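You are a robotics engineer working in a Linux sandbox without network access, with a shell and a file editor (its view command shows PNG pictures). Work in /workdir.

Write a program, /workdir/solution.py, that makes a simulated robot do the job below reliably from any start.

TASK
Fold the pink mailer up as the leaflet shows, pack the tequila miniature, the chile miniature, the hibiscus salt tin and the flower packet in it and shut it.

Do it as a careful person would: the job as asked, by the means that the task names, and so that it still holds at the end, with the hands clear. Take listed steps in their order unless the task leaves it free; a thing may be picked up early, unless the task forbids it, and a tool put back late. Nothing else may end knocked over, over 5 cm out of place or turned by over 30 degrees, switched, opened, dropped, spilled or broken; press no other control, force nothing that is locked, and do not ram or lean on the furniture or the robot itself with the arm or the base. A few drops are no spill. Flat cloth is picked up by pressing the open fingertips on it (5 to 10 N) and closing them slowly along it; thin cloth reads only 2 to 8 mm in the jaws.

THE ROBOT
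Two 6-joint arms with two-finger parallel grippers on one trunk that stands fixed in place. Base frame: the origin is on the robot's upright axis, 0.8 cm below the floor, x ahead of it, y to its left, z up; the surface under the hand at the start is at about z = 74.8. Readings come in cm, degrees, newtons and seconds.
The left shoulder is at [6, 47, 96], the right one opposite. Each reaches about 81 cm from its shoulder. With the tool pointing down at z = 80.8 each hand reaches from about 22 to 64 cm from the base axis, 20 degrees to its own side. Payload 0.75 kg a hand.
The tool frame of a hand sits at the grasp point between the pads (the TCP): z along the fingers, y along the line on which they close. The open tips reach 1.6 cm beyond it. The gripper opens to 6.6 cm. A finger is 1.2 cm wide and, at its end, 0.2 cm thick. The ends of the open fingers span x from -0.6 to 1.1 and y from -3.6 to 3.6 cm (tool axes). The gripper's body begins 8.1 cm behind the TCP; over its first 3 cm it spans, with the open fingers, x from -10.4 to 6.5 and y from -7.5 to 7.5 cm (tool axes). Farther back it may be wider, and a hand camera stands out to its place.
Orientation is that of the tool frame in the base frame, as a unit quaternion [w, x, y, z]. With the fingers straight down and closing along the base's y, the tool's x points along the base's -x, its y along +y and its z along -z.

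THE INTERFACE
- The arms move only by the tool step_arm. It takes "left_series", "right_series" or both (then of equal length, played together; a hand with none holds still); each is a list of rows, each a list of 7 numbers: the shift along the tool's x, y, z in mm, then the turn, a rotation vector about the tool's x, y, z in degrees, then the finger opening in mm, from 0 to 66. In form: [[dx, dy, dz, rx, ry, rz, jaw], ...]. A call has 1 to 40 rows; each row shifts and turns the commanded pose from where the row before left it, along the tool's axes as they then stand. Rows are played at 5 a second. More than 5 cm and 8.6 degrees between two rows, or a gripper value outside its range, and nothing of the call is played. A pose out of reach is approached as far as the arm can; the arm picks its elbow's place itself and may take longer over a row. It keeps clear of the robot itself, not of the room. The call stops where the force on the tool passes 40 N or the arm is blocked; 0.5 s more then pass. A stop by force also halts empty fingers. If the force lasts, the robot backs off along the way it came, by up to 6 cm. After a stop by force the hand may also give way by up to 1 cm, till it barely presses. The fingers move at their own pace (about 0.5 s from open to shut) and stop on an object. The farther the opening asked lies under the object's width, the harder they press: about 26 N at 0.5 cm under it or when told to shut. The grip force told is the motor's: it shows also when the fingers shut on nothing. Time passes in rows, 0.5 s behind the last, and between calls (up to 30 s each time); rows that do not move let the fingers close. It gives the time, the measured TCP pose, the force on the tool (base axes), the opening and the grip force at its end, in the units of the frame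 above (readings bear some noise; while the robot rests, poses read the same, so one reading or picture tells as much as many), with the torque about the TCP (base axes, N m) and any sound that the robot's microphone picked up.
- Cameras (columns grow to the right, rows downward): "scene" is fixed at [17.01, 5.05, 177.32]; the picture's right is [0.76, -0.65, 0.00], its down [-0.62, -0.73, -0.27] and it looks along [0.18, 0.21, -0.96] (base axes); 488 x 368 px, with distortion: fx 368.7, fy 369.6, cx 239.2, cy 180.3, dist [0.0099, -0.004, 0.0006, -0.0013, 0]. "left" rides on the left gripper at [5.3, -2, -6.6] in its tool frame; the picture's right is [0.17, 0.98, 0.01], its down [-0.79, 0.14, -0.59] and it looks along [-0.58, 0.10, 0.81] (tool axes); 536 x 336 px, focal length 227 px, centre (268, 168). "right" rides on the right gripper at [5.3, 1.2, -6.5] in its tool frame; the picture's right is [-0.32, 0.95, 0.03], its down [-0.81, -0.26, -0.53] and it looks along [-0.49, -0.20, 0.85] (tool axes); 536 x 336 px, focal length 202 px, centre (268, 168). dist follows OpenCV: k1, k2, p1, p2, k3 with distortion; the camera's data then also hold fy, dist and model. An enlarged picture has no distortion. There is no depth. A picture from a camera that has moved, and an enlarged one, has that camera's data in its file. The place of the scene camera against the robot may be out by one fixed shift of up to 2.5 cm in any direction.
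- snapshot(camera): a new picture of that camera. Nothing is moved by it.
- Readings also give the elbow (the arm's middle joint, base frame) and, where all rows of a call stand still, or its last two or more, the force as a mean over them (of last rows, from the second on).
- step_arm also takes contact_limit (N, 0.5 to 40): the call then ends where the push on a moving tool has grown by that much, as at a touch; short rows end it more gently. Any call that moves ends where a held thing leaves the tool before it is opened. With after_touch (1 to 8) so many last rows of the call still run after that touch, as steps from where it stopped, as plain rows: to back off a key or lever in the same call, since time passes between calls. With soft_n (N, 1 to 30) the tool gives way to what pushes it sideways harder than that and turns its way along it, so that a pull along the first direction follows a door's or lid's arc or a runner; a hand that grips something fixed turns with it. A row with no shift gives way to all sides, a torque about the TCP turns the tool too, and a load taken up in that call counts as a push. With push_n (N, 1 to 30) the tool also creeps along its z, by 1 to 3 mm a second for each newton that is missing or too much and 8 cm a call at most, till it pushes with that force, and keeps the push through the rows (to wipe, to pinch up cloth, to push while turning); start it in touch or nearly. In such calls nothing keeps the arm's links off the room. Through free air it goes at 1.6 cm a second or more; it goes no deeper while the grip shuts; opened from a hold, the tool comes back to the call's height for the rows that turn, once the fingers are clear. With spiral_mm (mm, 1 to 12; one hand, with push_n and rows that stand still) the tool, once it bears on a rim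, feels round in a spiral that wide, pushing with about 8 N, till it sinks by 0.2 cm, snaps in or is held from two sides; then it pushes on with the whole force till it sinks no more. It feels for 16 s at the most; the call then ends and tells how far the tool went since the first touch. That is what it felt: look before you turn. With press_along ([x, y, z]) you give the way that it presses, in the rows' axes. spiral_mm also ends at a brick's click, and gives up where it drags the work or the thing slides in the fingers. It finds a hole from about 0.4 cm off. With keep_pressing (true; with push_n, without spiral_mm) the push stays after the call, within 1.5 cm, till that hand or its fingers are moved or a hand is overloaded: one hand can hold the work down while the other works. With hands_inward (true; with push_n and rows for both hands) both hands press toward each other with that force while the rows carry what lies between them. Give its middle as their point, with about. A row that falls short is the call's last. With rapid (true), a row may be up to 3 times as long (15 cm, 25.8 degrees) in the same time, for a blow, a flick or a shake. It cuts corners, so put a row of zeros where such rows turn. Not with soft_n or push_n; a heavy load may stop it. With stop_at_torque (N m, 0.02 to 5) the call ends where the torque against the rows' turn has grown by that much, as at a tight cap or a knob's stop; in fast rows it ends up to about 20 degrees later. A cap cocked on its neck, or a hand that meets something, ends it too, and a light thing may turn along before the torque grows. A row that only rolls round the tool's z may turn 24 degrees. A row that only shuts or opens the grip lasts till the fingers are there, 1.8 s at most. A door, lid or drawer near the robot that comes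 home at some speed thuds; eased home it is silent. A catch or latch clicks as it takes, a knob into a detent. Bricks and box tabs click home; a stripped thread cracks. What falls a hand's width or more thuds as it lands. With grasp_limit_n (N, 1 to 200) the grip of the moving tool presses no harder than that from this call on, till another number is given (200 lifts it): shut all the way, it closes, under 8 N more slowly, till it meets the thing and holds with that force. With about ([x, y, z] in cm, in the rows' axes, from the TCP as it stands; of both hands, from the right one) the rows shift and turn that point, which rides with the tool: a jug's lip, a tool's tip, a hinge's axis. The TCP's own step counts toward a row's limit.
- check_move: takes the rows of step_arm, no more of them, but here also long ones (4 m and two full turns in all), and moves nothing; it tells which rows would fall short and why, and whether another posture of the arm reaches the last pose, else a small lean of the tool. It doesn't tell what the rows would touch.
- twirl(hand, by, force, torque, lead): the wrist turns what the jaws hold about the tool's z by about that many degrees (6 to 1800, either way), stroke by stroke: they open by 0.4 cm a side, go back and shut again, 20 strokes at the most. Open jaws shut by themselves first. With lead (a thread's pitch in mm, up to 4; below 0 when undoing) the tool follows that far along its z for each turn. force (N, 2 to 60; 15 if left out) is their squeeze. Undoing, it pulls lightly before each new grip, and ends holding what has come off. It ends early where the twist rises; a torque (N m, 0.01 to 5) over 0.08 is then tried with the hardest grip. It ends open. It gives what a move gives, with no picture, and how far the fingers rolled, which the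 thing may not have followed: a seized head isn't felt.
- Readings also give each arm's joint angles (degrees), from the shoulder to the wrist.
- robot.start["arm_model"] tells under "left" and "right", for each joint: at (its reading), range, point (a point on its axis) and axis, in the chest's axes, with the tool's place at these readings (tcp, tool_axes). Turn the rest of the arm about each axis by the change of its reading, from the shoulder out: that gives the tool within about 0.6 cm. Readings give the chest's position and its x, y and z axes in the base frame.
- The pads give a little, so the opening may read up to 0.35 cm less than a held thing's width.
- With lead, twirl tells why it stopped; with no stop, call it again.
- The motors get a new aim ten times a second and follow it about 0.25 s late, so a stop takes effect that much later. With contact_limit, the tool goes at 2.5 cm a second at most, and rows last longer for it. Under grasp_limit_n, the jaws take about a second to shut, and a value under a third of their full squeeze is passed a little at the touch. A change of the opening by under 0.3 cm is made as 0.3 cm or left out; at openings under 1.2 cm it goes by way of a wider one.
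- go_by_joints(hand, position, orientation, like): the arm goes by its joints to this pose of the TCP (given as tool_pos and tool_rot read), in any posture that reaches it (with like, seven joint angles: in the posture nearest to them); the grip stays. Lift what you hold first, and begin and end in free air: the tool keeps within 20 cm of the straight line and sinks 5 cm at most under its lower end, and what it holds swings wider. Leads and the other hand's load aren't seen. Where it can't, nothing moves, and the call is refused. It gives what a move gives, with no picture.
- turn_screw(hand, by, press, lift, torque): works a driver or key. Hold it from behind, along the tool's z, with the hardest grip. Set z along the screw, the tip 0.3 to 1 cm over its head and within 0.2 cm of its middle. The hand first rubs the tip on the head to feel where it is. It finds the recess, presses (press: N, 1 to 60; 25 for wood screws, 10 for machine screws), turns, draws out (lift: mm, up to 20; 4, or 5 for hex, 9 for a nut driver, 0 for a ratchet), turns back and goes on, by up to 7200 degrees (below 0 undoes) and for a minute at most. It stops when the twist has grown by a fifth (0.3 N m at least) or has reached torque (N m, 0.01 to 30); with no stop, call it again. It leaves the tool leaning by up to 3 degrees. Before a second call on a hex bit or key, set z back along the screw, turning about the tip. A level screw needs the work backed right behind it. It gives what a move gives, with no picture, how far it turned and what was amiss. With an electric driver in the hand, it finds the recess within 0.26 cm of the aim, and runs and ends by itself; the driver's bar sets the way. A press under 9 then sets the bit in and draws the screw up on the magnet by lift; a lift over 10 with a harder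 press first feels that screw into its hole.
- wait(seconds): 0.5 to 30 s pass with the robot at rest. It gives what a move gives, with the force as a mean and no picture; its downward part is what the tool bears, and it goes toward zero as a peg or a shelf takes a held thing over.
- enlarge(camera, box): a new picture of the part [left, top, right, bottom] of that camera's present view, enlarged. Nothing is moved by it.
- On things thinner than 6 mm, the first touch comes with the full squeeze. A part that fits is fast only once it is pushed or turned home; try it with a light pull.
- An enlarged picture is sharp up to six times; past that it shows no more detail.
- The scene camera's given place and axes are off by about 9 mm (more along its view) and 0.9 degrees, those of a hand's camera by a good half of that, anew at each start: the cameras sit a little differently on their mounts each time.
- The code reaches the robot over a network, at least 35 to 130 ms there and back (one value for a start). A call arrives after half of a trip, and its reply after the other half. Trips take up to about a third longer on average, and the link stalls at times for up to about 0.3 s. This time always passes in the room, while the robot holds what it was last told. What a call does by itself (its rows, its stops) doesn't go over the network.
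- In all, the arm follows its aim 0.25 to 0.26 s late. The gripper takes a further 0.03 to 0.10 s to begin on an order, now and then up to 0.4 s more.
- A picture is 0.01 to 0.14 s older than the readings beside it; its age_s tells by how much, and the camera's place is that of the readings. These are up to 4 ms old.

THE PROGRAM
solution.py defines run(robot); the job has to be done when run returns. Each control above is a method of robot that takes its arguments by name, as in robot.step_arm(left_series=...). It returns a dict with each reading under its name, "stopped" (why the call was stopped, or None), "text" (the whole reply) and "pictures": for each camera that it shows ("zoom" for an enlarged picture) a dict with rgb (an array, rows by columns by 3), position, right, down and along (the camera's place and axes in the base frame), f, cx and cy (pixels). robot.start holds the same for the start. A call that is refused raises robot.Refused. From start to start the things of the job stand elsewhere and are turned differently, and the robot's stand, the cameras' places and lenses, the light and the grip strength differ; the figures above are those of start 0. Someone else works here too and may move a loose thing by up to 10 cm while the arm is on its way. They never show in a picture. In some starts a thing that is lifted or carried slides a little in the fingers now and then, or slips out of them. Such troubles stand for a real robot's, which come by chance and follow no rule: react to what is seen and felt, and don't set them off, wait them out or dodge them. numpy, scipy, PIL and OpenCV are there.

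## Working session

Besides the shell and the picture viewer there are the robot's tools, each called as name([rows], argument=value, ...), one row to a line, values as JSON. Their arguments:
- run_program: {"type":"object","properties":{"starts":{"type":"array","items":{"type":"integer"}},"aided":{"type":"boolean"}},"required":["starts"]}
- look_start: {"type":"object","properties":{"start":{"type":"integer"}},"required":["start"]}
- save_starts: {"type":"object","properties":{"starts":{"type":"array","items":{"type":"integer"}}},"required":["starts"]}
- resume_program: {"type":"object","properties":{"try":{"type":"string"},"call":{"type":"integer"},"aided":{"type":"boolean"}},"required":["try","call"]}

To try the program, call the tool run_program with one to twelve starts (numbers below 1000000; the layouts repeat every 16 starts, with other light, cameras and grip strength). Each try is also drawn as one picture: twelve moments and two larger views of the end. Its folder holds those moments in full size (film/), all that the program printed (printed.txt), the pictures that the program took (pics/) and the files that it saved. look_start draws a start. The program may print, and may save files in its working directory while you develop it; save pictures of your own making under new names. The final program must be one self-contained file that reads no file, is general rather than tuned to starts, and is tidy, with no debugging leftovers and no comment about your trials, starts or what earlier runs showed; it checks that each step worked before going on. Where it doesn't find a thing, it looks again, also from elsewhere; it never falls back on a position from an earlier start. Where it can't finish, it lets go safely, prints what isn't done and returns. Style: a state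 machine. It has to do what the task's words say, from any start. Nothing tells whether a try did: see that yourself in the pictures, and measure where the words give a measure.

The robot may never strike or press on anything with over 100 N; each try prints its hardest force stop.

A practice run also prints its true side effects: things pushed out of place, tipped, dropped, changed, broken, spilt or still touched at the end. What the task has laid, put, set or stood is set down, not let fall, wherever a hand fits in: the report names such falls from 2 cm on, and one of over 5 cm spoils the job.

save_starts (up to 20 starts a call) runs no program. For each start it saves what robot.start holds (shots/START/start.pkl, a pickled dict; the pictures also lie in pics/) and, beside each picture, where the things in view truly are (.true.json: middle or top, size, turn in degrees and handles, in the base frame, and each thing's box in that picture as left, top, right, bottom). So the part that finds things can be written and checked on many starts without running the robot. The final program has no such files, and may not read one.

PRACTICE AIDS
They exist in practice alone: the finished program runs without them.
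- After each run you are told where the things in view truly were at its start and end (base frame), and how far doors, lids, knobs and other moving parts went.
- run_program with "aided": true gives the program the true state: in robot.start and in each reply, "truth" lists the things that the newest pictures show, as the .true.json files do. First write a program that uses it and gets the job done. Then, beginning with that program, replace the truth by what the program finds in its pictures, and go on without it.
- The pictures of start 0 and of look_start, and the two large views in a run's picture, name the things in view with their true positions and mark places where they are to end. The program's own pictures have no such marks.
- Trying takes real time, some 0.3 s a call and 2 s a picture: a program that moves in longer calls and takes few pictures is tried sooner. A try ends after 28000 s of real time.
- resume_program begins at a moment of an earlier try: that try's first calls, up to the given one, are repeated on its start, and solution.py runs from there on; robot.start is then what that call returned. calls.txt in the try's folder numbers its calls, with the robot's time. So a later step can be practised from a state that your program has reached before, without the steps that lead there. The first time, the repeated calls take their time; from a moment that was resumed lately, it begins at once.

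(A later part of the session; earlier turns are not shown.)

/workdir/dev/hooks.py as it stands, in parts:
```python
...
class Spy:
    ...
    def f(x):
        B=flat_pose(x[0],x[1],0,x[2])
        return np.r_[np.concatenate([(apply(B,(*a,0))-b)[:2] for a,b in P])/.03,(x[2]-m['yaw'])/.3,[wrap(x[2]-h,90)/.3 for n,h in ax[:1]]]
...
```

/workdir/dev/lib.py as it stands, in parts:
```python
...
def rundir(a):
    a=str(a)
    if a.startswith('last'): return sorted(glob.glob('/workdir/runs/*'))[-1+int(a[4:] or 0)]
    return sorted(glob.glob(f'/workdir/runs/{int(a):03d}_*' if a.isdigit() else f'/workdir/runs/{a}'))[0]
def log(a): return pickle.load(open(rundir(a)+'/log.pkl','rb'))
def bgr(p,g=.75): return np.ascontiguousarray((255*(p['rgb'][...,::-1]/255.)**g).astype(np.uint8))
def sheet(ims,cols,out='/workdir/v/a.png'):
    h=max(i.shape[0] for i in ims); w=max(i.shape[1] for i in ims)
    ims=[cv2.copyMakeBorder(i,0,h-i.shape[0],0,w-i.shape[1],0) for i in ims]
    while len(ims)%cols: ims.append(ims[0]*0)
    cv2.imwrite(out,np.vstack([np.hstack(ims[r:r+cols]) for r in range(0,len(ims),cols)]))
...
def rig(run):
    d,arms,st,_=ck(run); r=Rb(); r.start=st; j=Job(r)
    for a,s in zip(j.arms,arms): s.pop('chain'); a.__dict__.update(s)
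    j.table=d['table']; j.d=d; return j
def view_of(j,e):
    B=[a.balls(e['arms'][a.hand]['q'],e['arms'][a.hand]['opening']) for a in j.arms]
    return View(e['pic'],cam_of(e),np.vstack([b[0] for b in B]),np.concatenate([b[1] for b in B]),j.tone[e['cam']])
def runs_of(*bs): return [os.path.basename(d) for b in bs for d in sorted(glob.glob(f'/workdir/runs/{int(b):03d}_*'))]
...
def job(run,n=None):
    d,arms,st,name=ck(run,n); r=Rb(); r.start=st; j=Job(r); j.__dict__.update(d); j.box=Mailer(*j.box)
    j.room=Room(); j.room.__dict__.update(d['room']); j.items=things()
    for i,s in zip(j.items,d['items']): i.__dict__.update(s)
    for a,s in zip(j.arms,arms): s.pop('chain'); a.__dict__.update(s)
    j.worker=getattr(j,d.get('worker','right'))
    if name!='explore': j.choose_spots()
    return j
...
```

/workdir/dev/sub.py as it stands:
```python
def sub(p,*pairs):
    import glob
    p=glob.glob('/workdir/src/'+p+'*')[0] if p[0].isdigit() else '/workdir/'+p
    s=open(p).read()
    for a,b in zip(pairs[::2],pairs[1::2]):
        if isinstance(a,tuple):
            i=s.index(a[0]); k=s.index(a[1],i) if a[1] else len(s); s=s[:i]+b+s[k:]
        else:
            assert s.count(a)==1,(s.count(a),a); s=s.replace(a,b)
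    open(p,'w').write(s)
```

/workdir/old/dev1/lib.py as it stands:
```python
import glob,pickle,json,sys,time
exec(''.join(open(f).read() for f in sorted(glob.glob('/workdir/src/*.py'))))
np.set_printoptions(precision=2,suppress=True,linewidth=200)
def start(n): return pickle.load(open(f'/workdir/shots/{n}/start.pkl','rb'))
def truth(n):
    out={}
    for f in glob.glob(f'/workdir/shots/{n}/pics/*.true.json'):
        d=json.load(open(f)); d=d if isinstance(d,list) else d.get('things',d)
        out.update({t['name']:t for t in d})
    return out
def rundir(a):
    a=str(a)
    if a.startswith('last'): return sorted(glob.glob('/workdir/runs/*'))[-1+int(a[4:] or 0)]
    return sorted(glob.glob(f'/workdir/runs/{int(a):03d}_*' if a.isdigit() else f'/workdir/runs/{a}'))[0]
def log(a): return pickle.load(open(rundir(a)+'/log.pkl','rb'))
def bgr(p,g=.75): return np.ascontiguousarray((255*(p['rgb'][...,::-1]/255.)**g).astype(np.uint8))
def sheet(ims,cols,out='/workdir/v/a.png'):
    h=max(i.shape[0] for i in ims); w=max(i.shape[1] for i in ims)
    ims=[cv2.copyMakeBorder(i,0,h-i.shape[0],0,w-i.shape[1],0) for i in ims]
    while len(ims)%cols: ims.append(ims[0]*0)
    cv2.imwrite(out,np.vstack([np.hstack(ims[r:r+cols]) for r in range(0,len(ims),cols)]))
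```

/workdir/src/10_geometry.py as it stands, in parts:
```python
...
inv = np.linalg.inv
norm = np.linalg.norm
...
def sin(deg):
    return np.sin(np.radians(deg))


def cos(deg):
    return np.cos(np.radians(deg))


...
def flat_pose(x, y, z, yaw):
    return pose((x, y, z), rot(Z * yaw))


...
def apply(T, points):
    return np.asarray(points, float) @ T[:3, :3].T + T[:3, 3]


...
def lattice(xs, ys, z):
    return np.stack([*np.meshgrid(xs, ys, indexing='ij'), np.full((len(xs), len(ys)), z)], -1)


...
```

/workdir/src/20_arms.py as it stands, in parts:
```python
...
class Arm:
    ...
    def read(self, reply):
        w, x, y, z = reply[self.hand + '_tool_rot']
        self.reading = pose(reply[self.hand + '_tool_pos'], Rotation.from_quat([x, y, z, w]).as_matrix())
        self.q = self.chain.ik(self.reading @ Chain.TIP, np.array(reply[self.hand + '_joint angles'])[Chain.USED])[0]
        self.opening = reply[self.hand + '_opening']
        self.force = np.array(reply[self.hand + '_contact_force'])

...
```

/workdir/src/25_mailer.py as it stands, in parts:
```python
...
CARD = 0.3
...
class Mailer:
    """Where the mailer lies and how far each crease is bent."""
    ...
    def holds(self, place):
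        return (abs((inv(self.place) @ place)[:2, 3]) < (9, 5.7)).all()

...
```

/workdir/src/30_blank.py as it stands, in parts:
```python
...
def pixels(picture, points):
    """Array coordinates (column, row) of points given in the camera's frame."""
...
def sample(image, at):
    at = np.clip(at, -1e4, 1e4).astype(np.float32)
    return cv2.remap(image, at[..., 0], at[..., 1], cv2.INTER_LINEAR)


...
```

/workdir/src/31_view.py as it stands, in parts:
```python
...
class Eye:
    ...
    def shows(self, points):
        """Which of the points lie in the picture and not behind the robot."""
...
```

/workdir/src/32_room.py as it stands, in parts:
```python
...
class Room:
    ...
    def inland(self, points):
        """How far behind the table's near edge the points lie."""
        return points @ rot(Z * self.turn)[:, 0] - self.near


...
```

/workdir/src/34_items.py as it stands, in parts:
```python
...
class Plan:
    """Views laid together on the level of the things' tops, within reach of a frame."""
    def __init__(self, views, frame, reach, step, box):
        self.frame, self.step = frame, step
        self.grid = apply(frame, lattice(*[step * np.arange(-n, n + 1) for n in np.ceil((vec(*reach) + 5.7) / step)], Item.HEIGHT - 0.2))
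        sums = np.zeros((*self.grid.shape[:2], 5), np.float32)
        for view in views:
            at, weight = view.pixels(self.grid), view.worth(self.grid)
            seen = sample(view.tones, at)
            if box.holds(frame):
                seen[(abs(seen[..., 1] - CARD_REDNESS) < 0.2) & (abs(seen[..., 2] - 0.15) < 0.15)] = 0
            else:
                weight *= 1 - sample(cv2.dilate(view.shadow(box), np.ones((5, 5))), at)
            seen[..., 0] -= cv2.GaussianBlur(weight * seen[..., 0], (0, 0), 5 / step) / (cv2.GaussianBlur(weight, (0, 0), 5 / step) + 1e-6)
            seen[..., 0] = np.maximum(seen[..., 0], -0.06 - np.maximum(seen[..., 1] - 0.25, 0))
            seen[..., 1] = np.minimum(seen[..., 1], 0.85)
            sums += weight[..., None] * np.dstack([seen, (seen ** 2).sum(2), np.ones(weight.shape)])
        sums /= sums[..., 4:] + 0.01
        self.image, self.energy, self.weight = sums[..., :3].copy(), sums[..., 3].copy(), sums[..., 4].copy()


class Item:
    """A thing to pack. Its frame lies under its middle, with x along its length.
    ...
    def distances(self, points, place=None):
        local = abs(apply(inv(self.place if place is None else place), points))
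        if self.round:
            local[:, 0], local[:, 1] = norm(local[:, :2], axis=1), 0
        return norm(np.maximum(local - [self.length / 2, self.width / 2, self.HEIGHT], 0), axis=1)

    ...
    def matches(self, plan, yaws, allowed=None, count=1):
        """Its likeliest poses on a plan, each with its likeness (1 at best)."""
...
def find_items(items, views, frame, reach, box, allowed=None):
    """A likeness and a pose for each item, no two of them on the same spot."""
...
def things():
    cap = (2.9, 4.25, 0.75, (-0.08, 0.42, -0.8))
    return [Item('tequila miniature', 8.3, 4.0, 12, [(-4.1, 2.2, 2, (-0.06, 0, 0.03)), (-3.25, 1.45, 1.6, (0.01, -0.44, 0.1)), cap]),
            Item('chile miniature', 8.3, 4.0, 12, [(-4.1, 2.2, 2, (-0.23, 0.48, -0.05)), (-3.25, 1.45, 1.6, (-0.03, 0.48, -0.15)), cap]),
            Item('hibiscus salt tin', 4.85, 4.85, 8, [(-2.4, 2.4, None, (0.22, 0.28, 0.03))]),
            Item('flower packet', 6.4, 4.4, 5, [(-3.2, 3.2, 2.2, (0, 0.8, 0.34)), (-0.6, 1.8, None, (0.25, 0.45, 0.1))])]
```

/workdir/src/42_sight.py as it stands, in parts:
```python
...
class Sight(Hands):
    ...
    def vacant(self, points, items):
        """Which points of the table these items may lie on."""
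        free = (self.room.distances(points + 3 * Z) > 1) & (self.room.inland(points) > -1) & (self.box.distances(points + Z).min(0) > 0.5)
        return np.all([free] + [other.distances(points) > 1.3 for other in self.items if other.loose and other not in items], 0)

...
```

```bash
cd /workdir && sed -n 301,560p src/50_job.py
```

```text
        return self.side_key(x, 6 - radius * sin(angle) + 0.2 * cos(angle), elevation, jaw=np.interp(angle, (0, 30), (10.8, 10)) - x)

    def raise_side(self):
        """Raise the outer wall against the ears and lay the inner wall over them."""
        arm, key = self.worker, self.side_key
        outer, top, inner = self.names('outer wall', 'wall top', 'inner wall')

        def under(angle):
            radius = np.interp(angle, (0, 24), (11.2, 10.3))
            return key(9.87 + radius * cos(angle), 0.1 + radius * sin(angle), np.interp(angle, (0, 20), (55, 45)), 0)

        self.steady()
        if self.box.angles[outer] < 20:
            self.raise_edge(arm, inner, (arm.side * 22.7, 0), 1.3, {top: 8, inner: 8}, (16.1, 0), 6.6, 180, -90 * arm.side, 58, 10)
            self.go(arm, key(23.6, 2, 62, 0), -1)
            self.trace(arm, key(23.2, 0.1, 60, 0), *[under(a) for a in span(0, 52)], finger=-1)
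            self.look({outer: 33, top: 25, inner: 25})
            self.expect(20, 90, outer)
            self.trace(arm, under(52), key(14, 7.8, 60, -35), finger=-1)
        else:
            self.go(arm, key(18, 7.8, 60, -35), -1)
        self.trace(arm, key(14, 7.8, 60, -35), key(10, 7.4, 76, -75, 6.6), key(6, 6.9, 76, jaw=6.6), self.roll_key(0), finger=-1)
        self.look({outer: 90, top: 62, inner: 28, **dict.fromkeys(self.names('front ear', 'back ear'), 90)})
        self.expect(75, 100, outer)
        return 'roll_side'

    def roll_side(self):
        """Squeeze the inner wall against the outer one and draw it down until both tabs click into their slots."""
        arm, key = self.worker, self.side_key
        top, inner = self.names('wall top', 'inner wall')
        self.trace(arm, *[self.roll_key(a) for a in span(0, 72)], finger=-1)
        self.heard = ''
        for squeeze in (7, 5, 9, 4, 7):
            self.trace(arm, *[self.roll_key(a) for a in span(72, 90)], finger=-1)
            self.grip(arm, 0)
            note('  wall', arm.opening, self.tip_of(arm))
            shut = arm.opening < 1.3 and self.tip_of(arm)[2] < 3.5
            if shut:
                self.grip(arm, 0, grasp_limit_n=squeeze)
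                self.trace(arm, key(9.6, 1.3, force=6), key(9.6, 0.8, force=7 + squeeze), step=0.1)
                note('  drag', arm.opening, self.tip_of(arm))
            self.relax(arm)
            self.grip(arm, 2.6, grasp_limit_n=200)
            if self.heard.count('click') > 1:
                break
        if not shut:
            raise Trouble('the %s does not go down' % inner)
        self.trace(arm, key(9.5, 2, jaw=3), key(9.5, 8, jaw=3))
        self.look({top: 80, inner: 99, 'front wall': 89, 'back wall': 90})
        self.trace(arm, key(9.3, 8), key(9.3, 6.6))
        self.settle(arm)
        self.trace(arm, key(9.3, 6.3, force=3), key(9.3, 6.1, force=8), key(9.3, 6.1, force=8), key(9.3, 6.1, force=15))
        self.let_go(arm, 3)
        self.look({top: 82, inner: 97})
        note('  clicks', self.heard.count('click'))
        if self.box.point(inner, arm.side * 22.7, 0)[0] * arm.side < 8.5:
            raise Trouble('the tabs of the %s are not home' % inner)
        self.worker = self.left
        return 'front_ear' if arm is self.right else 'shift_box'

    def shift_box(self):
        self.steady()
        self.park(self.left)
        self.right.duty = None
        self.haul(self.right, [self.pack_spot], lift=0.1)
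        self.unpinch(self.right)
        self.park()
        self.look()
        return 'pack'

    # -------- packing

    def pack(self):
        """Each hand stacks the items of its side in its half of the box."""
        self.locate()
        item = next((item for item in self.items if item.stack is None), None)
        if item is None:
            self.park()
            self.look()
            return 'wings'
        arm = self.arm_for(item)
        self.park(self.other(arm))
        room, G = self.best_grasp(arm, item, item.place, PACKING_LEANS)
        note('pack', item.name, untwist(item.place)[[0, 1, 5]], room)
        if room < 0.3:
            self.set_aside(item, apply(self.box.place, lattice(np.arange(-16, 17, 2), np.arange(-16, 17, 2), -CARD).reshape(-1, 3)))
            return 'pack'
        level = sum(other.HEIGHT for other in self.items if other.stack == arm.side)
        yaw = 90 - heading(G[:3, 0])
        G = self.take_up(arm, item, G)

        def at(x, y, z):
            return self.box.place @ flat_pose(arm.side * x, y, z, yaw)

        rows = self.ferry(arm, item, G, at(17.5, -3, -CARD), [at(16, -3, 5), at(13, -3, 7.2), at(4, -2, 7.2), at(3.1, -0.8, 6.6), at(3.1, 0.1, level + 0.8)])
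        self.set_down(arm, item, G, rows, at(3.1, 0.1, level), arm.opening + 0.7)
        item.stack = arm.side
        self.move(arm, shifted(arm.aim, self.box.place[:3, :3] @ (0, -2, 9 - level)))
        self.look()
        return 'pack'

    # -------- the lid

    def wings(self):
        """Twist both wings square and lower the lid until they are inside the walls."""
        def grip(arm, lid, wing):
            name = arm.hand + ' lid wing'
            return self.on_panel(arm, name, {'lid': lid, name: wing}, (12.3, 19.2, -0.15), (-sin(12), -cos(12), 0), (cos(12), -sin(12), 0))

        lid, names = self.box.angles['lid'], [hand + ' lid wing' for hand in HANDS]
        rest = {arm: self.box.angles[name] for arm, name in zip(self.arms, names)}
        if lid > 35 and min(rest.values()) > 80:
            return 'tuck'
        for arm in self.arms:
            self.travel(arm, grip(arm, lid, rest[arm]) @ pose(-5 * Z), 4)
        self.play({arm: arm.line([grip(arm, lid, rest[arm])]) for arm in self.arms})
        self.play({arm: [(arm.goal, 0, FREE)] * 2 for arm in self.arms})
        note('  wings', [arm.opening for arm in self.arms])
        if min(arm.opening for arm in self.arms) < 0.08:
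            raise Trouble('a hand has missed its wing')
        self.look()
        marks = {arm: [*np.linspace((lid, rest[arm]), (10, 94), 17), *np.linspace((14, 94), (46, 94), 9), (48, 90)] for arm in self.arms}
        self.play({arm: arm.line([grip(arm, *mark) for mark in marks[arm]], 0, 3, 8, push=-1.5 * Z) for arm in self.arms})
        self.look({'lid': 48, **dict.fromkeys(names, 90)})
        self.expect(80, 110, *names)
        return 'tuck'

    def leave_wing(self, arm):
        if arm.jaw == 0 and arm.opening > 0.08:
            self.unpinch(arm, 1.3, 3.5)
            self.move(arm, shifted(arm.aim, self.box.place[:3, :3] @ (8 * arm.side, 0, 3)))

    def hold_hinge(self):
        """The right hand holds the box down by the lid's hinge."""
        def key(z, force=0):
            return 3.5, 5, z, 180, 50, 0, 0, -0.1 * force, -0.2 * force, -force

        if not self.right.duty:
            self.go(self.right, key(9))
            self.trace(self.right, key(7.2))
            self.settle(self.right)
            self.trace(self.right, key(6.6, 3), key(6.5, 7), key(6.5, 13))
            self.right.stay()
            self.look()

    def tuck(self):
        """Crease the tuck flap."""
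        left, right = self.arms

        def grip(lid, flap):
            return self.on_panel(left, 'tuck flap', {'lid': lid, 'tuck flap': flap}, (6.6, 26.6, -0.15), -X, Y)

        self.leave_wing(left)
        self.look()
        lid = self.box.angles['lid']
        self.pinch(left, grip(lid, self.box.angles['tuck flap']), 4)
        self.leave_wing(right)
        self.move(left, *[grip(a, 0) for a in span(lid, 66)], step=1.5)
        self.look({'lid': 66})
        self.hold_hinge()
        self.move(left, *[grip(np.interp(a, (0, 40, 100), (66, 56, 52)), a) for a in span(0, 100)], step=1.5)
        self.wait(10)
        self.grip(left, 1)
        self.move(left, grip(52, 92), grip(52, 75), grip(52, 75) @ pose(-5 * Z))
        self.look({'lid': 54, 'tuck flap': 55})
        self.expect(35, 120, 'tuck flap')
        return 'shut'

    def shut(self):
        """Lead the tuck flap in behind the front wall and press the lid home."""
        left, right = self.arms

        def flap(lid, angle, out, force, jaw, press):
            point = self.box.bent({'lid': lid, 'tuck flap': angle}).point('tuck flap', 0, 27, -0.5 - out)
            return (*point, 100, 55, -90, jaw, 0, -force * cos(lid + angle), -force * sin(lid + angle) - press)

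        def top(lid, out=0, force=0):
            return (*self.box.bent({'lid': lid}).point('lid', 0, 22.3, -0.5 - out), 100, 70, -90, 0, 0, 0, -force)

        self.hold_hinge()
        rest = self.box.angles['lid'], self.box.angles['tuck flap']
        marks = [(*rest, 0, 1, 6.4, 0), (55, 113, 0, 5, 6.4, 0), (55, 113, 0, 4, 3.7, 0), (62, 113, 0, 3, 3.7, 4), (69, 108, 0, 2, 3.7, 4)]
        self.go(left, flap(*rest, 2, 0, 6.4, 0), 1)
        for a, b in zip(marks, marks[1:]):
            self.trace(left, *[flap(*mark) for mark in np.linspace(a, b, 6)], finger=1, step=0.5)
        self.trace(left, flap(69, 102, 0, 0, 6, 0), flap(64, 102, 3, 0, 6, 0), finger=1)
        self.look({'lid': 74, 'tuck flap': 101})
        self.expect(88, 130, 'tuck flap')
        lid = self.box.angles['lid']
        self.go(left, top(lid, 2))
        self.trace(left, *[top(a, 0, 3) for a in span(lid, 90, 3)], top(90, 0, 6), top(90, 0, 12))
        self.wait(10)
        self.let_go(right)
        self.let_go(left)
        self.box = self.box.bent({'lid': 90, 'tuck flap': 90})
        self.park()
        self.look({'lid': 90})
        self.expect(86, 100, 'lid')
        return 'done'

    # -------- running and recovering

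    RETRY_FROM = {'roll_side': 'raise_side', 'tuck': 'wings', 'shut': 'wings'}

    def withdraw(self, arm):
        """Let go of whatever the hand has and take it out of the way."""
        self.relax(arm)
        if arm is self.load:
            self.unload(arm)
        in_slot = arm.jaw > arm.opening + 0.4 and arm.opening < 0.7
        self.grip(arm, 0 if in_slot or arm.opening < 0.08 else min(6.6, arm.opening + 1.2), grasp_limit_n=200)
        for back in (5, 2.5):
            q, miss = arm.chain.ik(arm.aim @ pose(-back * Z), arm.goal)
            if miss < 0.3:
                self.play({arm: arm.swing(q)})
                break

    def recover(self, for_good):
        """Get the hands clear, but for one that steadies the mailer, and look at it afresh."""
        for arm in sorted(self.arms, key=lambda arm: not arm.duty):
            if arm.duty and not for_good:
                self.play({arm: [arm.duty] * 2})
            elif not arm.parked:
                self.withdraw(arm)
        if 'scene' in self.tone:
            self.look(slack=5)
            self.park(*[arm for arm in self.arms if not arm.duty])
            self.look(slack=5)

    def work(self, state='calibrate'):
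        troubles = []
        for _ in range(90):
            try:
                state = getattr(self, state)()
                keep(self, state)
            except (Trouble, self.robot.Refused) as trouble:
                print('%s: %s' % (state, trouble))
                note('TROUBLE', state, trouble)
                troubles.append(state)
                if troubles.count(state) > (9 if state in ('clear', 'pack') else TRIES):
                    break
                state = self.RETRY_FROM.get(state, state)
                self.try_to_recover(False)
            if state in ('done', STOP):
                return
        self.try_to_recover(True)
        print('Not done: the step "%s" and those after it.' % state)

    def try_to_recover(self, for_good):
        for _ in range(3):
            try:
                return self.recover(for_good)
            except (Trouble, self.robot.Refused) as trouble:
                print('recovering: %s' % trouble)
                note('TROUBLE recovering', trouble)
```

```bash
cd /workdir && ls runs | tail -12; cat dev/scoops.py dev/tips.py dev/t10.py; grep -E "confirm|TROUBLE|grasp|aside|pack|===" runs/074_start17/out.txt | head -70
```

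```text
072_start2
072_start3
072_start5
072_start7
073_start1
074_start16
074_start17
074_start18
074_start21
074_start4
074_start6
074_start8
exec(open('/workdir/dev/lib.py').read())
for r in runs_of(*sys.argv[1:]):
    T=open(rundir(r)+'/out.txt').read().split('\n'); M={m[0]['n']:m for m in pickle.load(open(rundir(r)+'/mot.pkl','rb'))}; L={int(e['tag'].split('#')[1]):e for e in log(r) if 'true' in e}; st=''
    for i,l in enumerate(T):
        if l.startswith('==='): st=l.split()[1]
        if 'raise_edge:' in l:
            n=int(l[1:l.index(']')]); B=inv(L[n]['true'][0])[:3,:3]; mv=list(L[n]['moved'])[0]; h=0 if mv=='lid' or 'left' in mv else 1
            seat=[t for t in T[:i] if 'seat' in t][-1]; up=[t for t in T[:i] if '  up' in t][-1]
            print(r[:3],r[9:],mv[:5],seat[7:],'F',(B@M[n-5][h]['force']).round(),up.split()[-1],l.split(':')[1].split('|')[0])
# tips.py RUN hand from to : tip in the mailer frame after each call
exec(open('/workdir/dev/lib.py').read())
r=sys.argv[1]; j=rig(r); a=getattr(j,sys.argv[2]); M=pickle.load(open(rundir(r)+'/mot.pkl','rb')); L=[e for e in log(r) if e['box']]
for m in M:
    m=m[a.side>0]
    if int(sys.argv[3])<=m['n']<=int(sys.argv[4]):
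        e=min(L,key=lambda e:abs(int(e['tag'].split('#')[1])-m['n'])); B=inv(e.get('true',e['box'])[0]); s=[a.side,1,1]
        f=lambda q:apply(B,a.chain.fk(q+a.offset)[:3,3])*s
        print(m['n'],f(m['q']),'goal',f(m['goal']),'cmd',f(m['cmd']),'F',(B[:3,:3]@m['force']*s).round(0))
exec(open('/workdir/dev/lib.py').read())
res={}; ims=[]
for run in runs_of(*sys.argv[1:]):
    L=log(run); j=rig(run); box0=Mailer(*j.d['box'])
    j.tone=j.d.get('tone') or {c:table_tone([(e['pic'],inv(cam_of(e))@box0.place) for e in L if e['cam']==c and e['tag'].startswith(('over','full'))]) for c in ('scene','left','right')}
    cnt={}
    for k,e in enumerate(L):
        if e['cam']=='scene' or e['fix'] is None: continue
        for it in things():
            t=e['truth'].get(it.name)
            if not t: continue
            P=j.d['bridge']@flat_pose(*t['centre'][:2],-CARD,t['yaw']+90); d=apply(inv(e['arms'][e['cam']]['tip']),P[:3,3]); box=Mailer(*e['box'])
            if norm(d[:2])>4 or d[2]>12 or box.holds(P): continue
            cnt[it.name]=cnt.get(it.name,0)+1
            if cnt[it.name]>6: continue
            v=[view_of(j,e)]; (sc,Q),=find_items([it],v,P,(2,2),box)
            C=[apply(j.d['bridge'],(*t['centre'][:2],0)) for n,t in e['truth'].items() if n in [i.name for i in things()]]
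            (fs,F),=find_items([it],v,P,(9,9),box,lambda p:np.all([norm(p-c,axis=1)>6 for c in C],0))
            if fs>.55 and len(ims)<12 and cnt[it.name]<3:
                im=bgr(e['pic']); cv2.circle(im,v[0].pixels(F[:3,3]+1.6*Z).astype(int),12,(0,255,255),2); cv2.putText(im,f'{run} {it.name[:3]} {fs:.2f}',(5,25),0,.8,(0,255,255),2); ims.append(cv2.resize(im,None,fx=.6,fy=.6))
            res.setdefault(it.name,[]).append((sc,fs,*untwist(inv(P)@Q)[[0,1,5]],d[2]))
for n,r in res.items():
    r=np.array(r); print(n[:3],len(r),'true',np.sort(r[:,0])[:4],np.median(r[:,0]).round(2),'false',np.sort(r[:,1])[-3:],'err',r[:,2:5].mean(0),abs(r[:,2:5]).max(0))
if ims: sheet(ims,4)
=== explore at call 41, 82s, cpu 7
=== clear at call 63, 115s, cpu 11
aside tequila miniature [  36.32  -14.11 -171.  ] 2.9
  confirm teq 0.73 [-0.1 -0.1 -2. ]
  confirm teq 0.65 [-0.1  0.   2. ]
  grasp tequila miniature 4.38
  confirm teq 0.6 [-0.1 -0.1 -2. ]
  confirm teq 0.68 [0.1 0.  2. ]
=== clear at call 81, 144s, cpu 15
aside chile miniature [42.7  0.9 92. ] 2.99
  confirm chi 0.82 [-2.1 -0.1  2. ]
  confirm chi 0.85 [ 0. -0. -0.]
  grasp chile miniature 4.24
  confirm chi 0.84 [0.  0.1 2. ]
  confirm chi 0.78 [-0.1  0.1 -2. ]
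=== clear at call 100, 184s, cpu 21
=== place at call 100, 184s, cpu 21
=== place at call 136, 236s, cpu 22
=== lift_lid at call 136, 236s, cpu 22
=== front_wall at call 161, 266s, cpu 23
=== back_wall at call 205, 326s, cpu 23
=== turn at call 229, 388s, cpu 24
=== turn at call 252, 410s, cpu 24
=== front_ear at call 255, 410s, cpu 24
=== back_ear at call 278, 452s, cpu 24
=== raise_side at call 295, 493s, cpu 25
=== roll_side at call 317, 530s, cpu 25
=== front_ear at call 338, 549s, cpu 25
=== back_ear at call 356, 585s, cpu 26
=== raise_side at call 363, 610s, cpu 26
=== roll_side at call 386, 649s, cpu 26
=== shift_box at call 407, 668s, cpu 26
=== pack at call 419, 680s, cpu 26
pack tequila miniature [ 24.98 -13.9  101.  ] 1.62
  confirm teq 0.72 [ 0.1  0.  -2. ]
  confirm teq 0.67 [ 0.1 -0.   2. ]
  grasp tequila miniature 4.33
  confirm teq 0.65 [ 0.1 -0.1 -2. ]
[438] pack:  | [-0.   0.  -0.2]
=== pack at call 438, 709s, cpu 27
pack chile miniature [ 56.4 -12.4  -0. ] 2.77
  confirm chi 0.74 [ 0.4  0.1 -0. ]
  confirm chi 0.75 [-0.4  0.  -0. ]
  grasp chile miniature 4.33
  confirm chi 0.7 [ 0.   0.4 -0. ]
[460] pack:  | [ 0.  0. -0.]
=== pack at call 460, 747s, cpu 31
pack hibiscus salt tin [32.  51.5  0. ] 3.0
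  confirm hib 0.68 [-0.1 -0.1  0. ]
  confirm hib 0.55 [0.1 0.2 0. ]
  grasp hibiscus salt tin 5.03
  confirm hib 0.54 [-0.5 -7.   0. ]
TROUBLE pack the hibiscus salt tin is not where it was
pack hibiscus salt tin [31.5 44.6  0. ] 3.0
  confirm hib 0.74 [0.3 6.6 0. ]
TROUBLE pack the hibiscus salt tin is not where it was
pack hibiscus salt tin [31.8 51.2  0. ] 3.0
  confirm hib 0.66 [0.1 0.1 0. ]
  confirm hib 0.54 [0.  0.1 0. ]
  grasp hibiscus salt tin 5.03
  confirm hib 0.53 [-0.5 -7.   0. ]
TROUBLE pack the hibiscus salt tin is not where it was
pack hibiscus salt tin [31.4 44.4  0. ] 3.0
  confirm hib 0.75 [0.4 6.5 0. ]
TROUBLE pack the hibiscus salt tin is not where it was
pack hibiscus salt tin [31.8 50.9  0. ] 3.0
  confirm hib 0.67 [0.1 0.1 0. ]
  confirm hib 0.56 [0.  0.1 0. ]
  grasp hibiscus salt tin 5.03
  confirm hib 0.53 [-0.3 -7.1  0. ]
```

```bash
cd /workdir && cat sheet.py; cat > /tmp/a.py <<'E'
exec(open('/workdir/dev/lib.py').read())
L=log('074_start17')
ims=[bgr(e['pic']) for e in L if e['cam']=='left' and 461<int(e['tag'].split('#')[1])<480][:4]
L=log('074_start8')
print([ (e['tag']) for e in L if e['cam']=='left' and 'true' not in e][-20:])
sheet(ims,2)
E
python3 /tmp/a.py; grep -E "confirm|TROUBLE|grasp" runs/074_start8/out.txt | grep -E "hib|TROU" | head -30
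```

```text
#!/usr/bin/env python3
# usage: sheet.py RUNDIR|last[-n] indices(a:b,c) cols width
import sys,glob,pickle,cv2,numpy as np
def rundir(a):
    if a.startswith('last'): return sorted(glob.glob('/workdir/runs/*'))[-1+int(a[4:] or 0)]
    return glob.glob(f'/workdir/runs/{int(a):03d}_*')[0]
if __name__=='__main__':
    d=rundir(sys.argv[1]); L=pickle.load(open(d+'/log.pkl','rb'))
    idx=[]
    for s in sys.argv[2].split(','):
        if ':' in s: idx+=list(range(len(L)))[slice(*[int(x) if x else None for x in s.split(':')])]
        elif s.lstrip('-').isdigit(): idx.append(int(s)%len(L))
        else: idx+=[i for i,e in enumerate(L) if s in e['tag']+' '+e['cam']]
    cols=int(sys.argv[3]); w=int(sys.argv[4]); h=int(w*.72)
    ims=[]
    for i in idx:
        im=L[i]['pic']['rgb'][...,::-1]; im=(255*(im/255.)**.75).astype(np.uint8)
        k=min(w/im.shape[1],h/im.shape[0]); im=cv2.resize(im,None,fx=k,fy=k,interpolation=cv2.INTER_AREA if k<1 else cv2.INTER_CUBIC)
        o=np.zeros((h,w,3),np.uint8); o[:im.shape[0],:im.shape[1]]=im[:h,:w]
        cv2.putText(o,f"{i} {L[i]['cam'][0]} {L[i]['tag']}",(3,13),0,.45,(0,255,255),1); ims.append(o)
    while len(ims)%cols: ims.append(ims[0]*0)
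    cv2.imwrite(sys.argv[5] if len(sys.argv)>5 else '/workdir/v/a.png',np.vstack([np.hstack(ims[r:r+cols]) for r in range(0,len(ims),cols)]))
    print(d,len(L))
[' #44', ' #46', ' #48', ' #50', ' #85', ' #90', ' #93', ' #498', ' #503', ' #506', ' #559', ' #571', ' #576', ' #579', ' #591', ' #603', ' #608', ' #620', ' #623', ' #626']
  confirm hib 0.69 [0.  0.1 0. ]
  confirm hib 0.61 [0.1 0.  0. ]
  grasp hibiscus salt tin 4.43
  confirm hib 0.66 [-5.7  2.   0. ]
TROUBLE clear the hibiscus salt tin is not where it was
  confirm hib 0.81 [ 6. -2.  0.]
TROUBLE pack the hibiscus salt tin is not where it was
  confirm hib 0.77 [0. 0. 0.]
  confirm hib 0.64 [0.1 0.  0. ]
  grasp hibiscus salt tin 4.43
  confirm hib 0.55 [-3.3 -5.1  0. ]
TROUBLE pack the hibiscus salt tin is not where it was
  confirm hib 0.84 [3.3 4.9 0. ]
TROUBLE pack the hibiscus salt tin is not where it was
  confirm hib 0.75 [-0.1 -0.1  0. ]
  confirm hib 0.63 [-5.7 -0.2  0. ]
TROUBLE pack the hibiscus salt tin is not where it was
  confirm hib 0.82 [0.1 0.3 0. ]
  confirm hib 0.66 [ 0.  -0.1  0. ]
  grasp hibiscus salt tin 4.45
  confirm hib 0.53 [ 0.1 -0.1  0. ]
```

View /workdir/v/a.png

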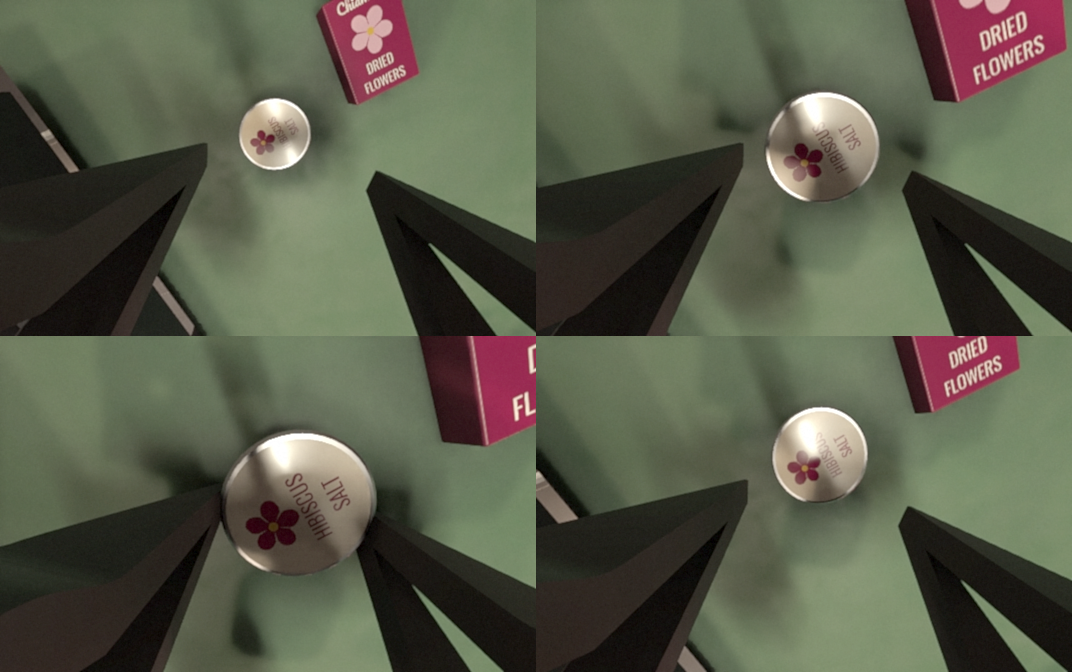

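```bash
cd /workdir && cat > dev/t12.py <<'E'
exec(open('/workdir/dev/lib.py').read())
S=[]
for run in runs_of(72,74):
    L=log(run); j=rig(run); j.tone=j.d['tone']; cnt=0
    for k,e in enumerate(L):
        if e['cam']=='scene' or e['fix'] is None or 'true' in e: continue
        t=e['truth'].get('hibiscus salt tin')
        if not t: continue
        P=j.d['bridge']@flat_pose(*t['centre'][:2],-CARD,0); d=apply(inv(e['arms'][e['cam']]['tip']),P[:3,3]); box=Mailer(*e['box'])
        if norm(d[:2])>4 or d[2]>12 or box.holds(P): continue
        cnt+=1
        if cnt>6: break
        v=[view_of(j,e)]
        C=[apply(j.d['bridge'],(*t['centre'][:2],0)) for n,t in e['truth'].items() if n in [i.name for i in things()]]
        S.append((run,Plan(v,P,(9,9),0.4,box),P,C,d[2]))
        pts=apply(P,lattice(np.arange(-1.5,1.6,.3),np.arange(-1.5,1.6,.3),1.7)); ring=apply(P,np.array([[(3.3*cos(a),3.3*sin(a),1.7) for a in range(0,360,10)]]))
        print(run,round(d[2],1),np.median(sample(v[0].tones,v[0].pixels(pts)).reshape(-1,3),0),np.median(sample(v[0].tones,v[0].pixels(ring))[v[0].shows(ring)],0))
for tone in ((0.22,0.28,0.03),(0.12,0.3,0.05),(0.05,0.33,0.05),(0,0.35,0.05),(0.1,0.4,0.05)):
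    it=Item('t',4.85,4.85,8,[(-2.4,2.4,None,tone)]); R=[]
    for run,pl,P,C,d in S:
        R.append((it.matches(pl,[0],lambda p:norm(p-P[:3,3],axis=1)<1.5)[0][0],it.matches(pl,[0],lambda p:np.all([norm(p-c,axis=1)>5 for c in C],0))[0][0]))
    R=np.array(R); print(tone,np.sort(R[:,0])[:4],np.median(R[:,0]).round(2),np.sort(R[:,1])[-4:],np.sort(R[:,0]-R[:,1])[:4])
E
time python3 dev/t12.py
```

```text
072_start0 8.4 [-0.04  0.4   0.1 ] [-0.2   0.06 -0.  ]
072_start0 2.7 [-0.16  0.4   0.11] [-0.28  0.05 -0.01]
072_start0 0.1 [-0.24  0.41  0.1 ] [-0.26  0.07  0.01]
072_start0 4.3 [-0.16  0.41  0.09] [-0.2   0.06  0.01]
072_start7 8.7 [0.09 0.38 0.02] [-0.16  0.06 -0.02]
072_start7 3.2 [-0.05  0.39  0.05] [-0.23  0.07  0.  ]
072_start7 0.7 [-0.21  0.4   0.05] [-0.19  0.07  0.02]
074_start16 8.6 [-0.07  0.3   0.04] [-0.22  0.05  0.04]
074_start16 3.1 [-0.12  0.32  0.04] [-0.2   0.05  0.02]
074_start16 0.2 [-0.19  0.31  0.03] [-0.22  0.06  0.06]
074_start16 3.9 [-0.17  0.32  0.03] [-0.14  0.05  0.05]
074_start16 8.5 [0.05 0.27 0.08] [-0.06  0.06  0.07]
074_start16 3.2 [-0.15  0.31  0.05] [-0.08  0.05  0.05]
074_start17 8.8 [0.14 0.31 0.18] [-0.12  0.07  0.07]
074_start17 3.1 [0.02 0.31 0.18] [-0.18  0.06  0.06]
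074_start17 0.5 [-0.15  0.35  0.16] [-0.18  0.04  0.06]
074_start17 8.7 [0.14 0.29 0.19] [-0.12  0.06  0.07]
074_start17 3.1 [-0.01  0.31  0.18] [-0.18  0.05  0.06]
074_start17 0.5 [-0.17  0.33  0.16] [-0.19  0.04  0.06]
074_start21 8.7 [-0.03  0.29  0.01] [-0.17  0.04  0.01]
074_start21 3.1 [-0.04  0.3   0.02] [-0.22  0.04  0.  ]
074_start21 0.6 [-0.18  0.3  -0.  ] [-0.14  0.04  0.01]
074_start4 8.4 [0.12 0.32 0.13] [-0.07  0.07  0.05]
074_start4 3.0 [0.06 0.32 0.14] [-0.14  0.07  0.03]
074_start4 0.2 [-0.04  0.32  0.14] [-0.13  0.07  0.05]
074_start4 4.5 [-0.26  0.33  0.14] [-0.16  0.04  0.04]
074_start6 8.3 [0.13 0.33 0.  ] [-0.14  0.04  0.  ]
074_start6 2.9 [0.09 0.33 0.01] [-0.2   0.04 -0.01]
074_start6 0.1 [-0.09  0.34  0.  ] [-0.5   0.04 -0.02]
074_start6 4.3 [-0.01  0.32  0.04] [-0.25  0.05 -0.02]
074_start8 8.8 [ 0.07  0.38 -0.02] [-0.02  0.09  0.04]
074_start8 3.1 [ 0.01  0.38 -0.01] [-0.11  0.07  0.03]
074_start8 0.6 [-0.23  0.38  0.01] [-0.27  0.07  0.  ]
074_start8 8.7 [0.12 0.34 0.05] [-0.05  0.06  0.02]
074_start8 3.0 [-0.05  0.34  0.06] [-0.16  0.04  0.03]
074_start8 0.5 [-0.2   0.35  0.06] [-0.09  0.05  0.03]
(0.22, 0.28, 0.03) [0.42 0.43 0.5  0.51] 0.65 [0.67 0.68 0.72 0.74] [-0.15 -0.14 -0.09 -0.07]
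(0.12, 0.3, 0.05) [0.48 0.5  0.57 0.57] 0.68 [0.65 0.66 0.67 0.71] [-0.05 -0.02  0.01  0.02]
(0.05, 0.33, 0.05) [0.52 0.54 0.58 0.58] 0.68 [0.65 0.66 0.68 0.68] [0.   0.03 0.03 0.04]
(0, 0.35, 0.05) [0.55 0.57 0.58 0.58] 0.68 [0.65 0.66 0.66 0.67] [0.01 0.02 0.03 0.06]
(0.1, 0.4, 0.05) [0.56 0.58 0.63 0.63] 0.74 [0.72 0.72 0.75 0.76] [-0.05 -0.01  0.02  0.02]
real	0m3.558s
user	0m3.305s
sys	0m1.263s
```

```bash
cd /workdir && python3 - <<'E'
exec(open('dev/sub.py').read())
sub('34',"seen[..., 0] = np.maximum(seen[..., 0], -0.06 - np.maximum(seen[..., 1] - 0.25, 0))","seen[..., 0] = np.clip(seen[..., 0], -0.06 - np.maximum(seen[..., 1] - 0.25, 0), np.clip(2 * seen[..., 1] - 0.15, 0.04, 0.3))")
sub('dev/t12.py',"        print(run,round","        0 and print(run,round","P,C,d[2]))","P,C,job(run)))","lambda p:np.all([norm(p-c,axis=1)>5 for c in C],0)","lambda p:(d.room.distances(p+3*Z)>1)&(d.room.inland(p)>-1)&np.all([norm(p-c,axis=1)>5 for c in C],0)")
E
python3 dev/t12.py; ls dev/t*.py; cat dev/t9.py dev/t8.py
```

```text
(0.22, 0.28, 0.03) [0.41 0.43 0.5  0.51] 0.65 [0.5  0.52 0.62 0.64] [-0.09  0.05  0.08  0.11]
(0.12, 0.3, 0.05) [0.49 0.51 0.58 0.59] 0.7 [0.52 0.52 0.58 0.66] [-0.04  0.09  0.11  0.15]
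(0.05, 0.33, 0.05) [0.54 0.56 0.61 0.61] 0.72 [0.49 0.52 0.52 0.61] [0.06 0.12 0.13 0.16]
(0, 0.35, 0.05) [0.57 0.59 0.61 0.61] 0.71 [0.51 0.52 0.52 0.58] [0.1  0.11 0.11 0.11]
(0.1, 0.4, 0.05) [0.57 0.59 0.65 0.65] 0.76 [0.51 0.53 0.56 0.56] [0.14 0.23 0.26 0.26]
dev/t1.py
dev/t10.py
dev/t11.py
dev/t12.py
dev/t2.py
dev/t3.py
dev/t4.py
dev/t5.py
dev/t6.py
dev/t7.py
dev/t8.py
dev/t9.py
dev/tips.py
exec(open('/workdir/dev/lib.py').read())
for n in (0,3,4,5,6,8,9,13):
    run=f'064_start{n}'; L=log(run); j=rig(run); box=Mailer(*j.d['box'])
    E=[e for e in L if e['tag'].startswith(('over','full'))]
    j.tone={c:table_tone([(e['pic'],inv(cam_of(e))@box.place) for e in E if e['cam']==c]) for c in ('scene','left','right')}
    V=[view_of(j,e) for e in E]
    print(n)
    for s in j.d['items']:
        print('  ',s['name'][:3],s['place'][:2,3].round(),[round(float(it.find(V,s['place'],(1.5,1.5),box)[0]),2) for it in things()],'seen by',[round(float(v.shows(s['place'][None,:3,3]+1.5*Z)[0]*unit(v.eye-s['place'][:3,3])[2]),2) for v in V])
exec(open('/workdir/dev/lib.py').read())
for n in (0,3,4,5,6,8,9,13):
    run=f'064_start{n}'; L=log(run); j=rig(run); box=Mailer(*j.d['box'])
    E=[e for e in L if e['tag'].startswith(('over','full'))]
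    j.tone={c:table_tone([(e['pic'],inv(cam_of(e))@box.place) for e in E if e['cam']==c]) for c in ('scene','left','right')}
    V=[view_of(j,e) for e in E]; t0=time.time(); R=map_room(V,box)
    print(n,'turn',R.turn,vec(R.near,R.right,R.left),'leaf',round(heading(R.axes[3][:,0]),1),R.low[3,0,:2],R.high[3,0,1].round(),round(time.time()-t0,1))
    for it,s in zip(things(),j.d['items']):
        t0=time.time(); sc,P=it.find(V,flat_pose(41,18,j.table,0),(26,46),box); t1=time.time()-t0
        o=[f'{sc:.2f}',untwist(inv(s['place'])@P)[[0,1,5]].round(1)]
        for e in L:
            if e['tag'].startswith(it.name):
                sc,P=it.find([view_of(j,e)],s['place'],(9,9),box); o+=[f'{sc:.2f}',untwist(inv(s['place'])@P)[[0,1,5]].round(1)]
        y=40 if s['place'][1,3]<15 else -6
        print('  ',it.name[:3],*o,'false %.2f'%it.find(V,flat_pose(41,y,j.table,0),(26,24),box)[0],round(t1,1))
```

```bash
cd /workdir && cat > dev/t13.py <<'E'
exec(open('/workdir/dev/lib.py').read())
for run in runs_of(*sys.argv[1:]):
    L=log(run); cks=sorted(int(f.split('_')[-1][:-4]) for f in glob.glob(rundir(run)+'/ck_*')); j=job(run,cks[1])
    V=[view_of(j,e) for e in L if cks[0]<int(e['tag'].split('#')[1])<=cks[1] and 'true' not in e]
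    T={}
    for e in L:
        if int(e['tag'].split('#')[1])<=cks[1]: T.update(e['truth'])
    P=[j.bridge@flat_pose(*T[i.name]['centre'][:2],-CARD,0) for i in j.items]
    M=np.array([[find_items([it],V,p,(1.2,1.2),j.box)[0][0] for it in things()] for p in P])
    its=things(); j.items=its
    fs=[find_items([it],V,flat_pose(42,18,j.table,0),(26,46),j.box,lambda q:j.vacant(q,its)&np.all([norm(q-p[:3,3],axis=1)>6 for p in P],0))[0][0] for it in its]
    print(run,'true',np.diag(M),'tin as',M[2],'tin on',M[:,2],'false',np.array(fs))
E
python3 dev/t13.py 74; sed -i 's/(0.22, 0.28, 0.03)/(0.11, 0.36, 0.06)/' src/34_items.py;  python3 dev/t13.py 72 74
```

```text
074_start16 true [0.83 0.82 0.87 0.73] tin as [-0.01  0.4   0.87  0.43] tin on [0.16 0.5  0.87 0.28] false [0.32 0.47 0.5  0.56]
074_start17 true [0.7  0.68 0.8  0.86] tin as [-0.04  0.42  0.8   0.56] tin on [0.31 0.49 0.8  0.32] false [0.34 0.45 0.49 0.59]
074_start18 true [0.85 0.87 0.79 0.76] tin as [-0.03  0.37  0.79  0.41] tin on [0.13 0.46 0.79 0.56] false [0.45 0.5  0.7  0.62]
074_start21 true [0.81 0.88 0.88 0.87] tin as [0.01 0.47 0.88 0.44] tin on [0.28 0.47 0.88 0.39] false [0.35 0.57 0.69 0.61]
074_start4 true [0.78 0.75 0.82 0.91] tin as [-0.03  0.39  0.82  0.55] tin on [0.14 0.47 0.82 0.37] false [0.37 0.46 0.63 0.69]
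074_start6 true [0.71 0.87 0.87 0.8 ] tin as [-0.07  0.45  0.87  0.49] tin on [0.31 0.44 0.87 0.33] false [0.33 0.59 0.64 0.69]
074_start8 true [0.82 0.87 0.77 0.9 ] tin as [-0.04  0.61  0.77  0.66] tin on [0.2  0.42 0.77 0.45] false [0.31 0.64 0.57 0.57]
072_start0 true [0.8  0.78 0.85 0.73] tin as [-0.07  0.47  0.85  0.56] tin on [0.3  0.54 0.85 0.35] false [0.31 0.41 0.6  0.  ]
072_start1 true [0.72 0.79 0.83 0.87] tin as [-0.04  0.53  0.83  0.53] tin on [0.31 0.63 0.83 0.45] false [0.26 0.52 0.62 0.69]
072_start2 true [0.8  0.84 0.84 0.76] tin as [-0.01  0.43  0.84  0.46] tin on [0.23 0.6  0.84 0.43] false [0.4  0.59 0.7  0.59]
072_start3 true [0.82 0.84 0.82 0.89] tin as [-0.04  0.49  0.82  0.51] tin on [0.21 0.61 0.82 0.6 ] false [0.44 0.63 0.73 0.65]
072_start5 true [0.8  0.87 0.81 0.91] tin as [0.03 0.51 0.81 0.43] tin on [0.3  0.53 0.81 0.49] false [0.35 0.62 0.67 0.58]
072_start7 true [0.69 0.84 0.85 0.85] tin as [-0.03  0.52  0.85  0.53] tin on [0.33 0.51 0.85 0.41] false [0.36 0.57 0.61 0.66]
074_start16 true [0.83 0.82 0.82 0.73] tin as [-0.01  0.4   0.82  0.43] tin on [0.19 0.61 0.82 0.36] false [0.32 0.47 0.64 0.56]
074_start17 true [0.7  0.68 0.8  0.86] tin as [-0.04  0.42  0.8   0.56] tin on [0.36 0.62 0.8  0.42] false [0.34 0.45 0.59 0.59]
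074_start18 true [0.85 0.87 0.78 0.76] tin as [-0.03  0.37  0.78  0.41] tin on [0.12 0.58 0.78 0.64] false [0.45 0.5  0.6  0.62]
074_start21 true [0.81 0.88 0.84 0.87] tin as [0.01 0.47 0.84 0.44] tin on [0.2  0.61 0.84 0.49] false [0.35 0.57 0.67 0.61]
074_start4 true [0.78 0.75 0.81 0.91] tin as [-0.03  0.39  0.81  0.55] tin on [0.17 0.6  0.81 0.47] false [0.37 0.46 0.63 0.69]
074_start6 true [0.71 0.87 0.84 0.8 ] tin as [-0.07  0.45  0.84  0.49] tin on [0.32 0.57 0.84 0.42] false [0.33 0.59 0.72 0.69]
074_start8 true [0.82 0.87 0.8  0.9 ] tin as [-0.04  0.61  0.8   0.66] tin on [0.25 0.56 0.8  0.53] false [0.31 0.64 0.65 0.57]
```

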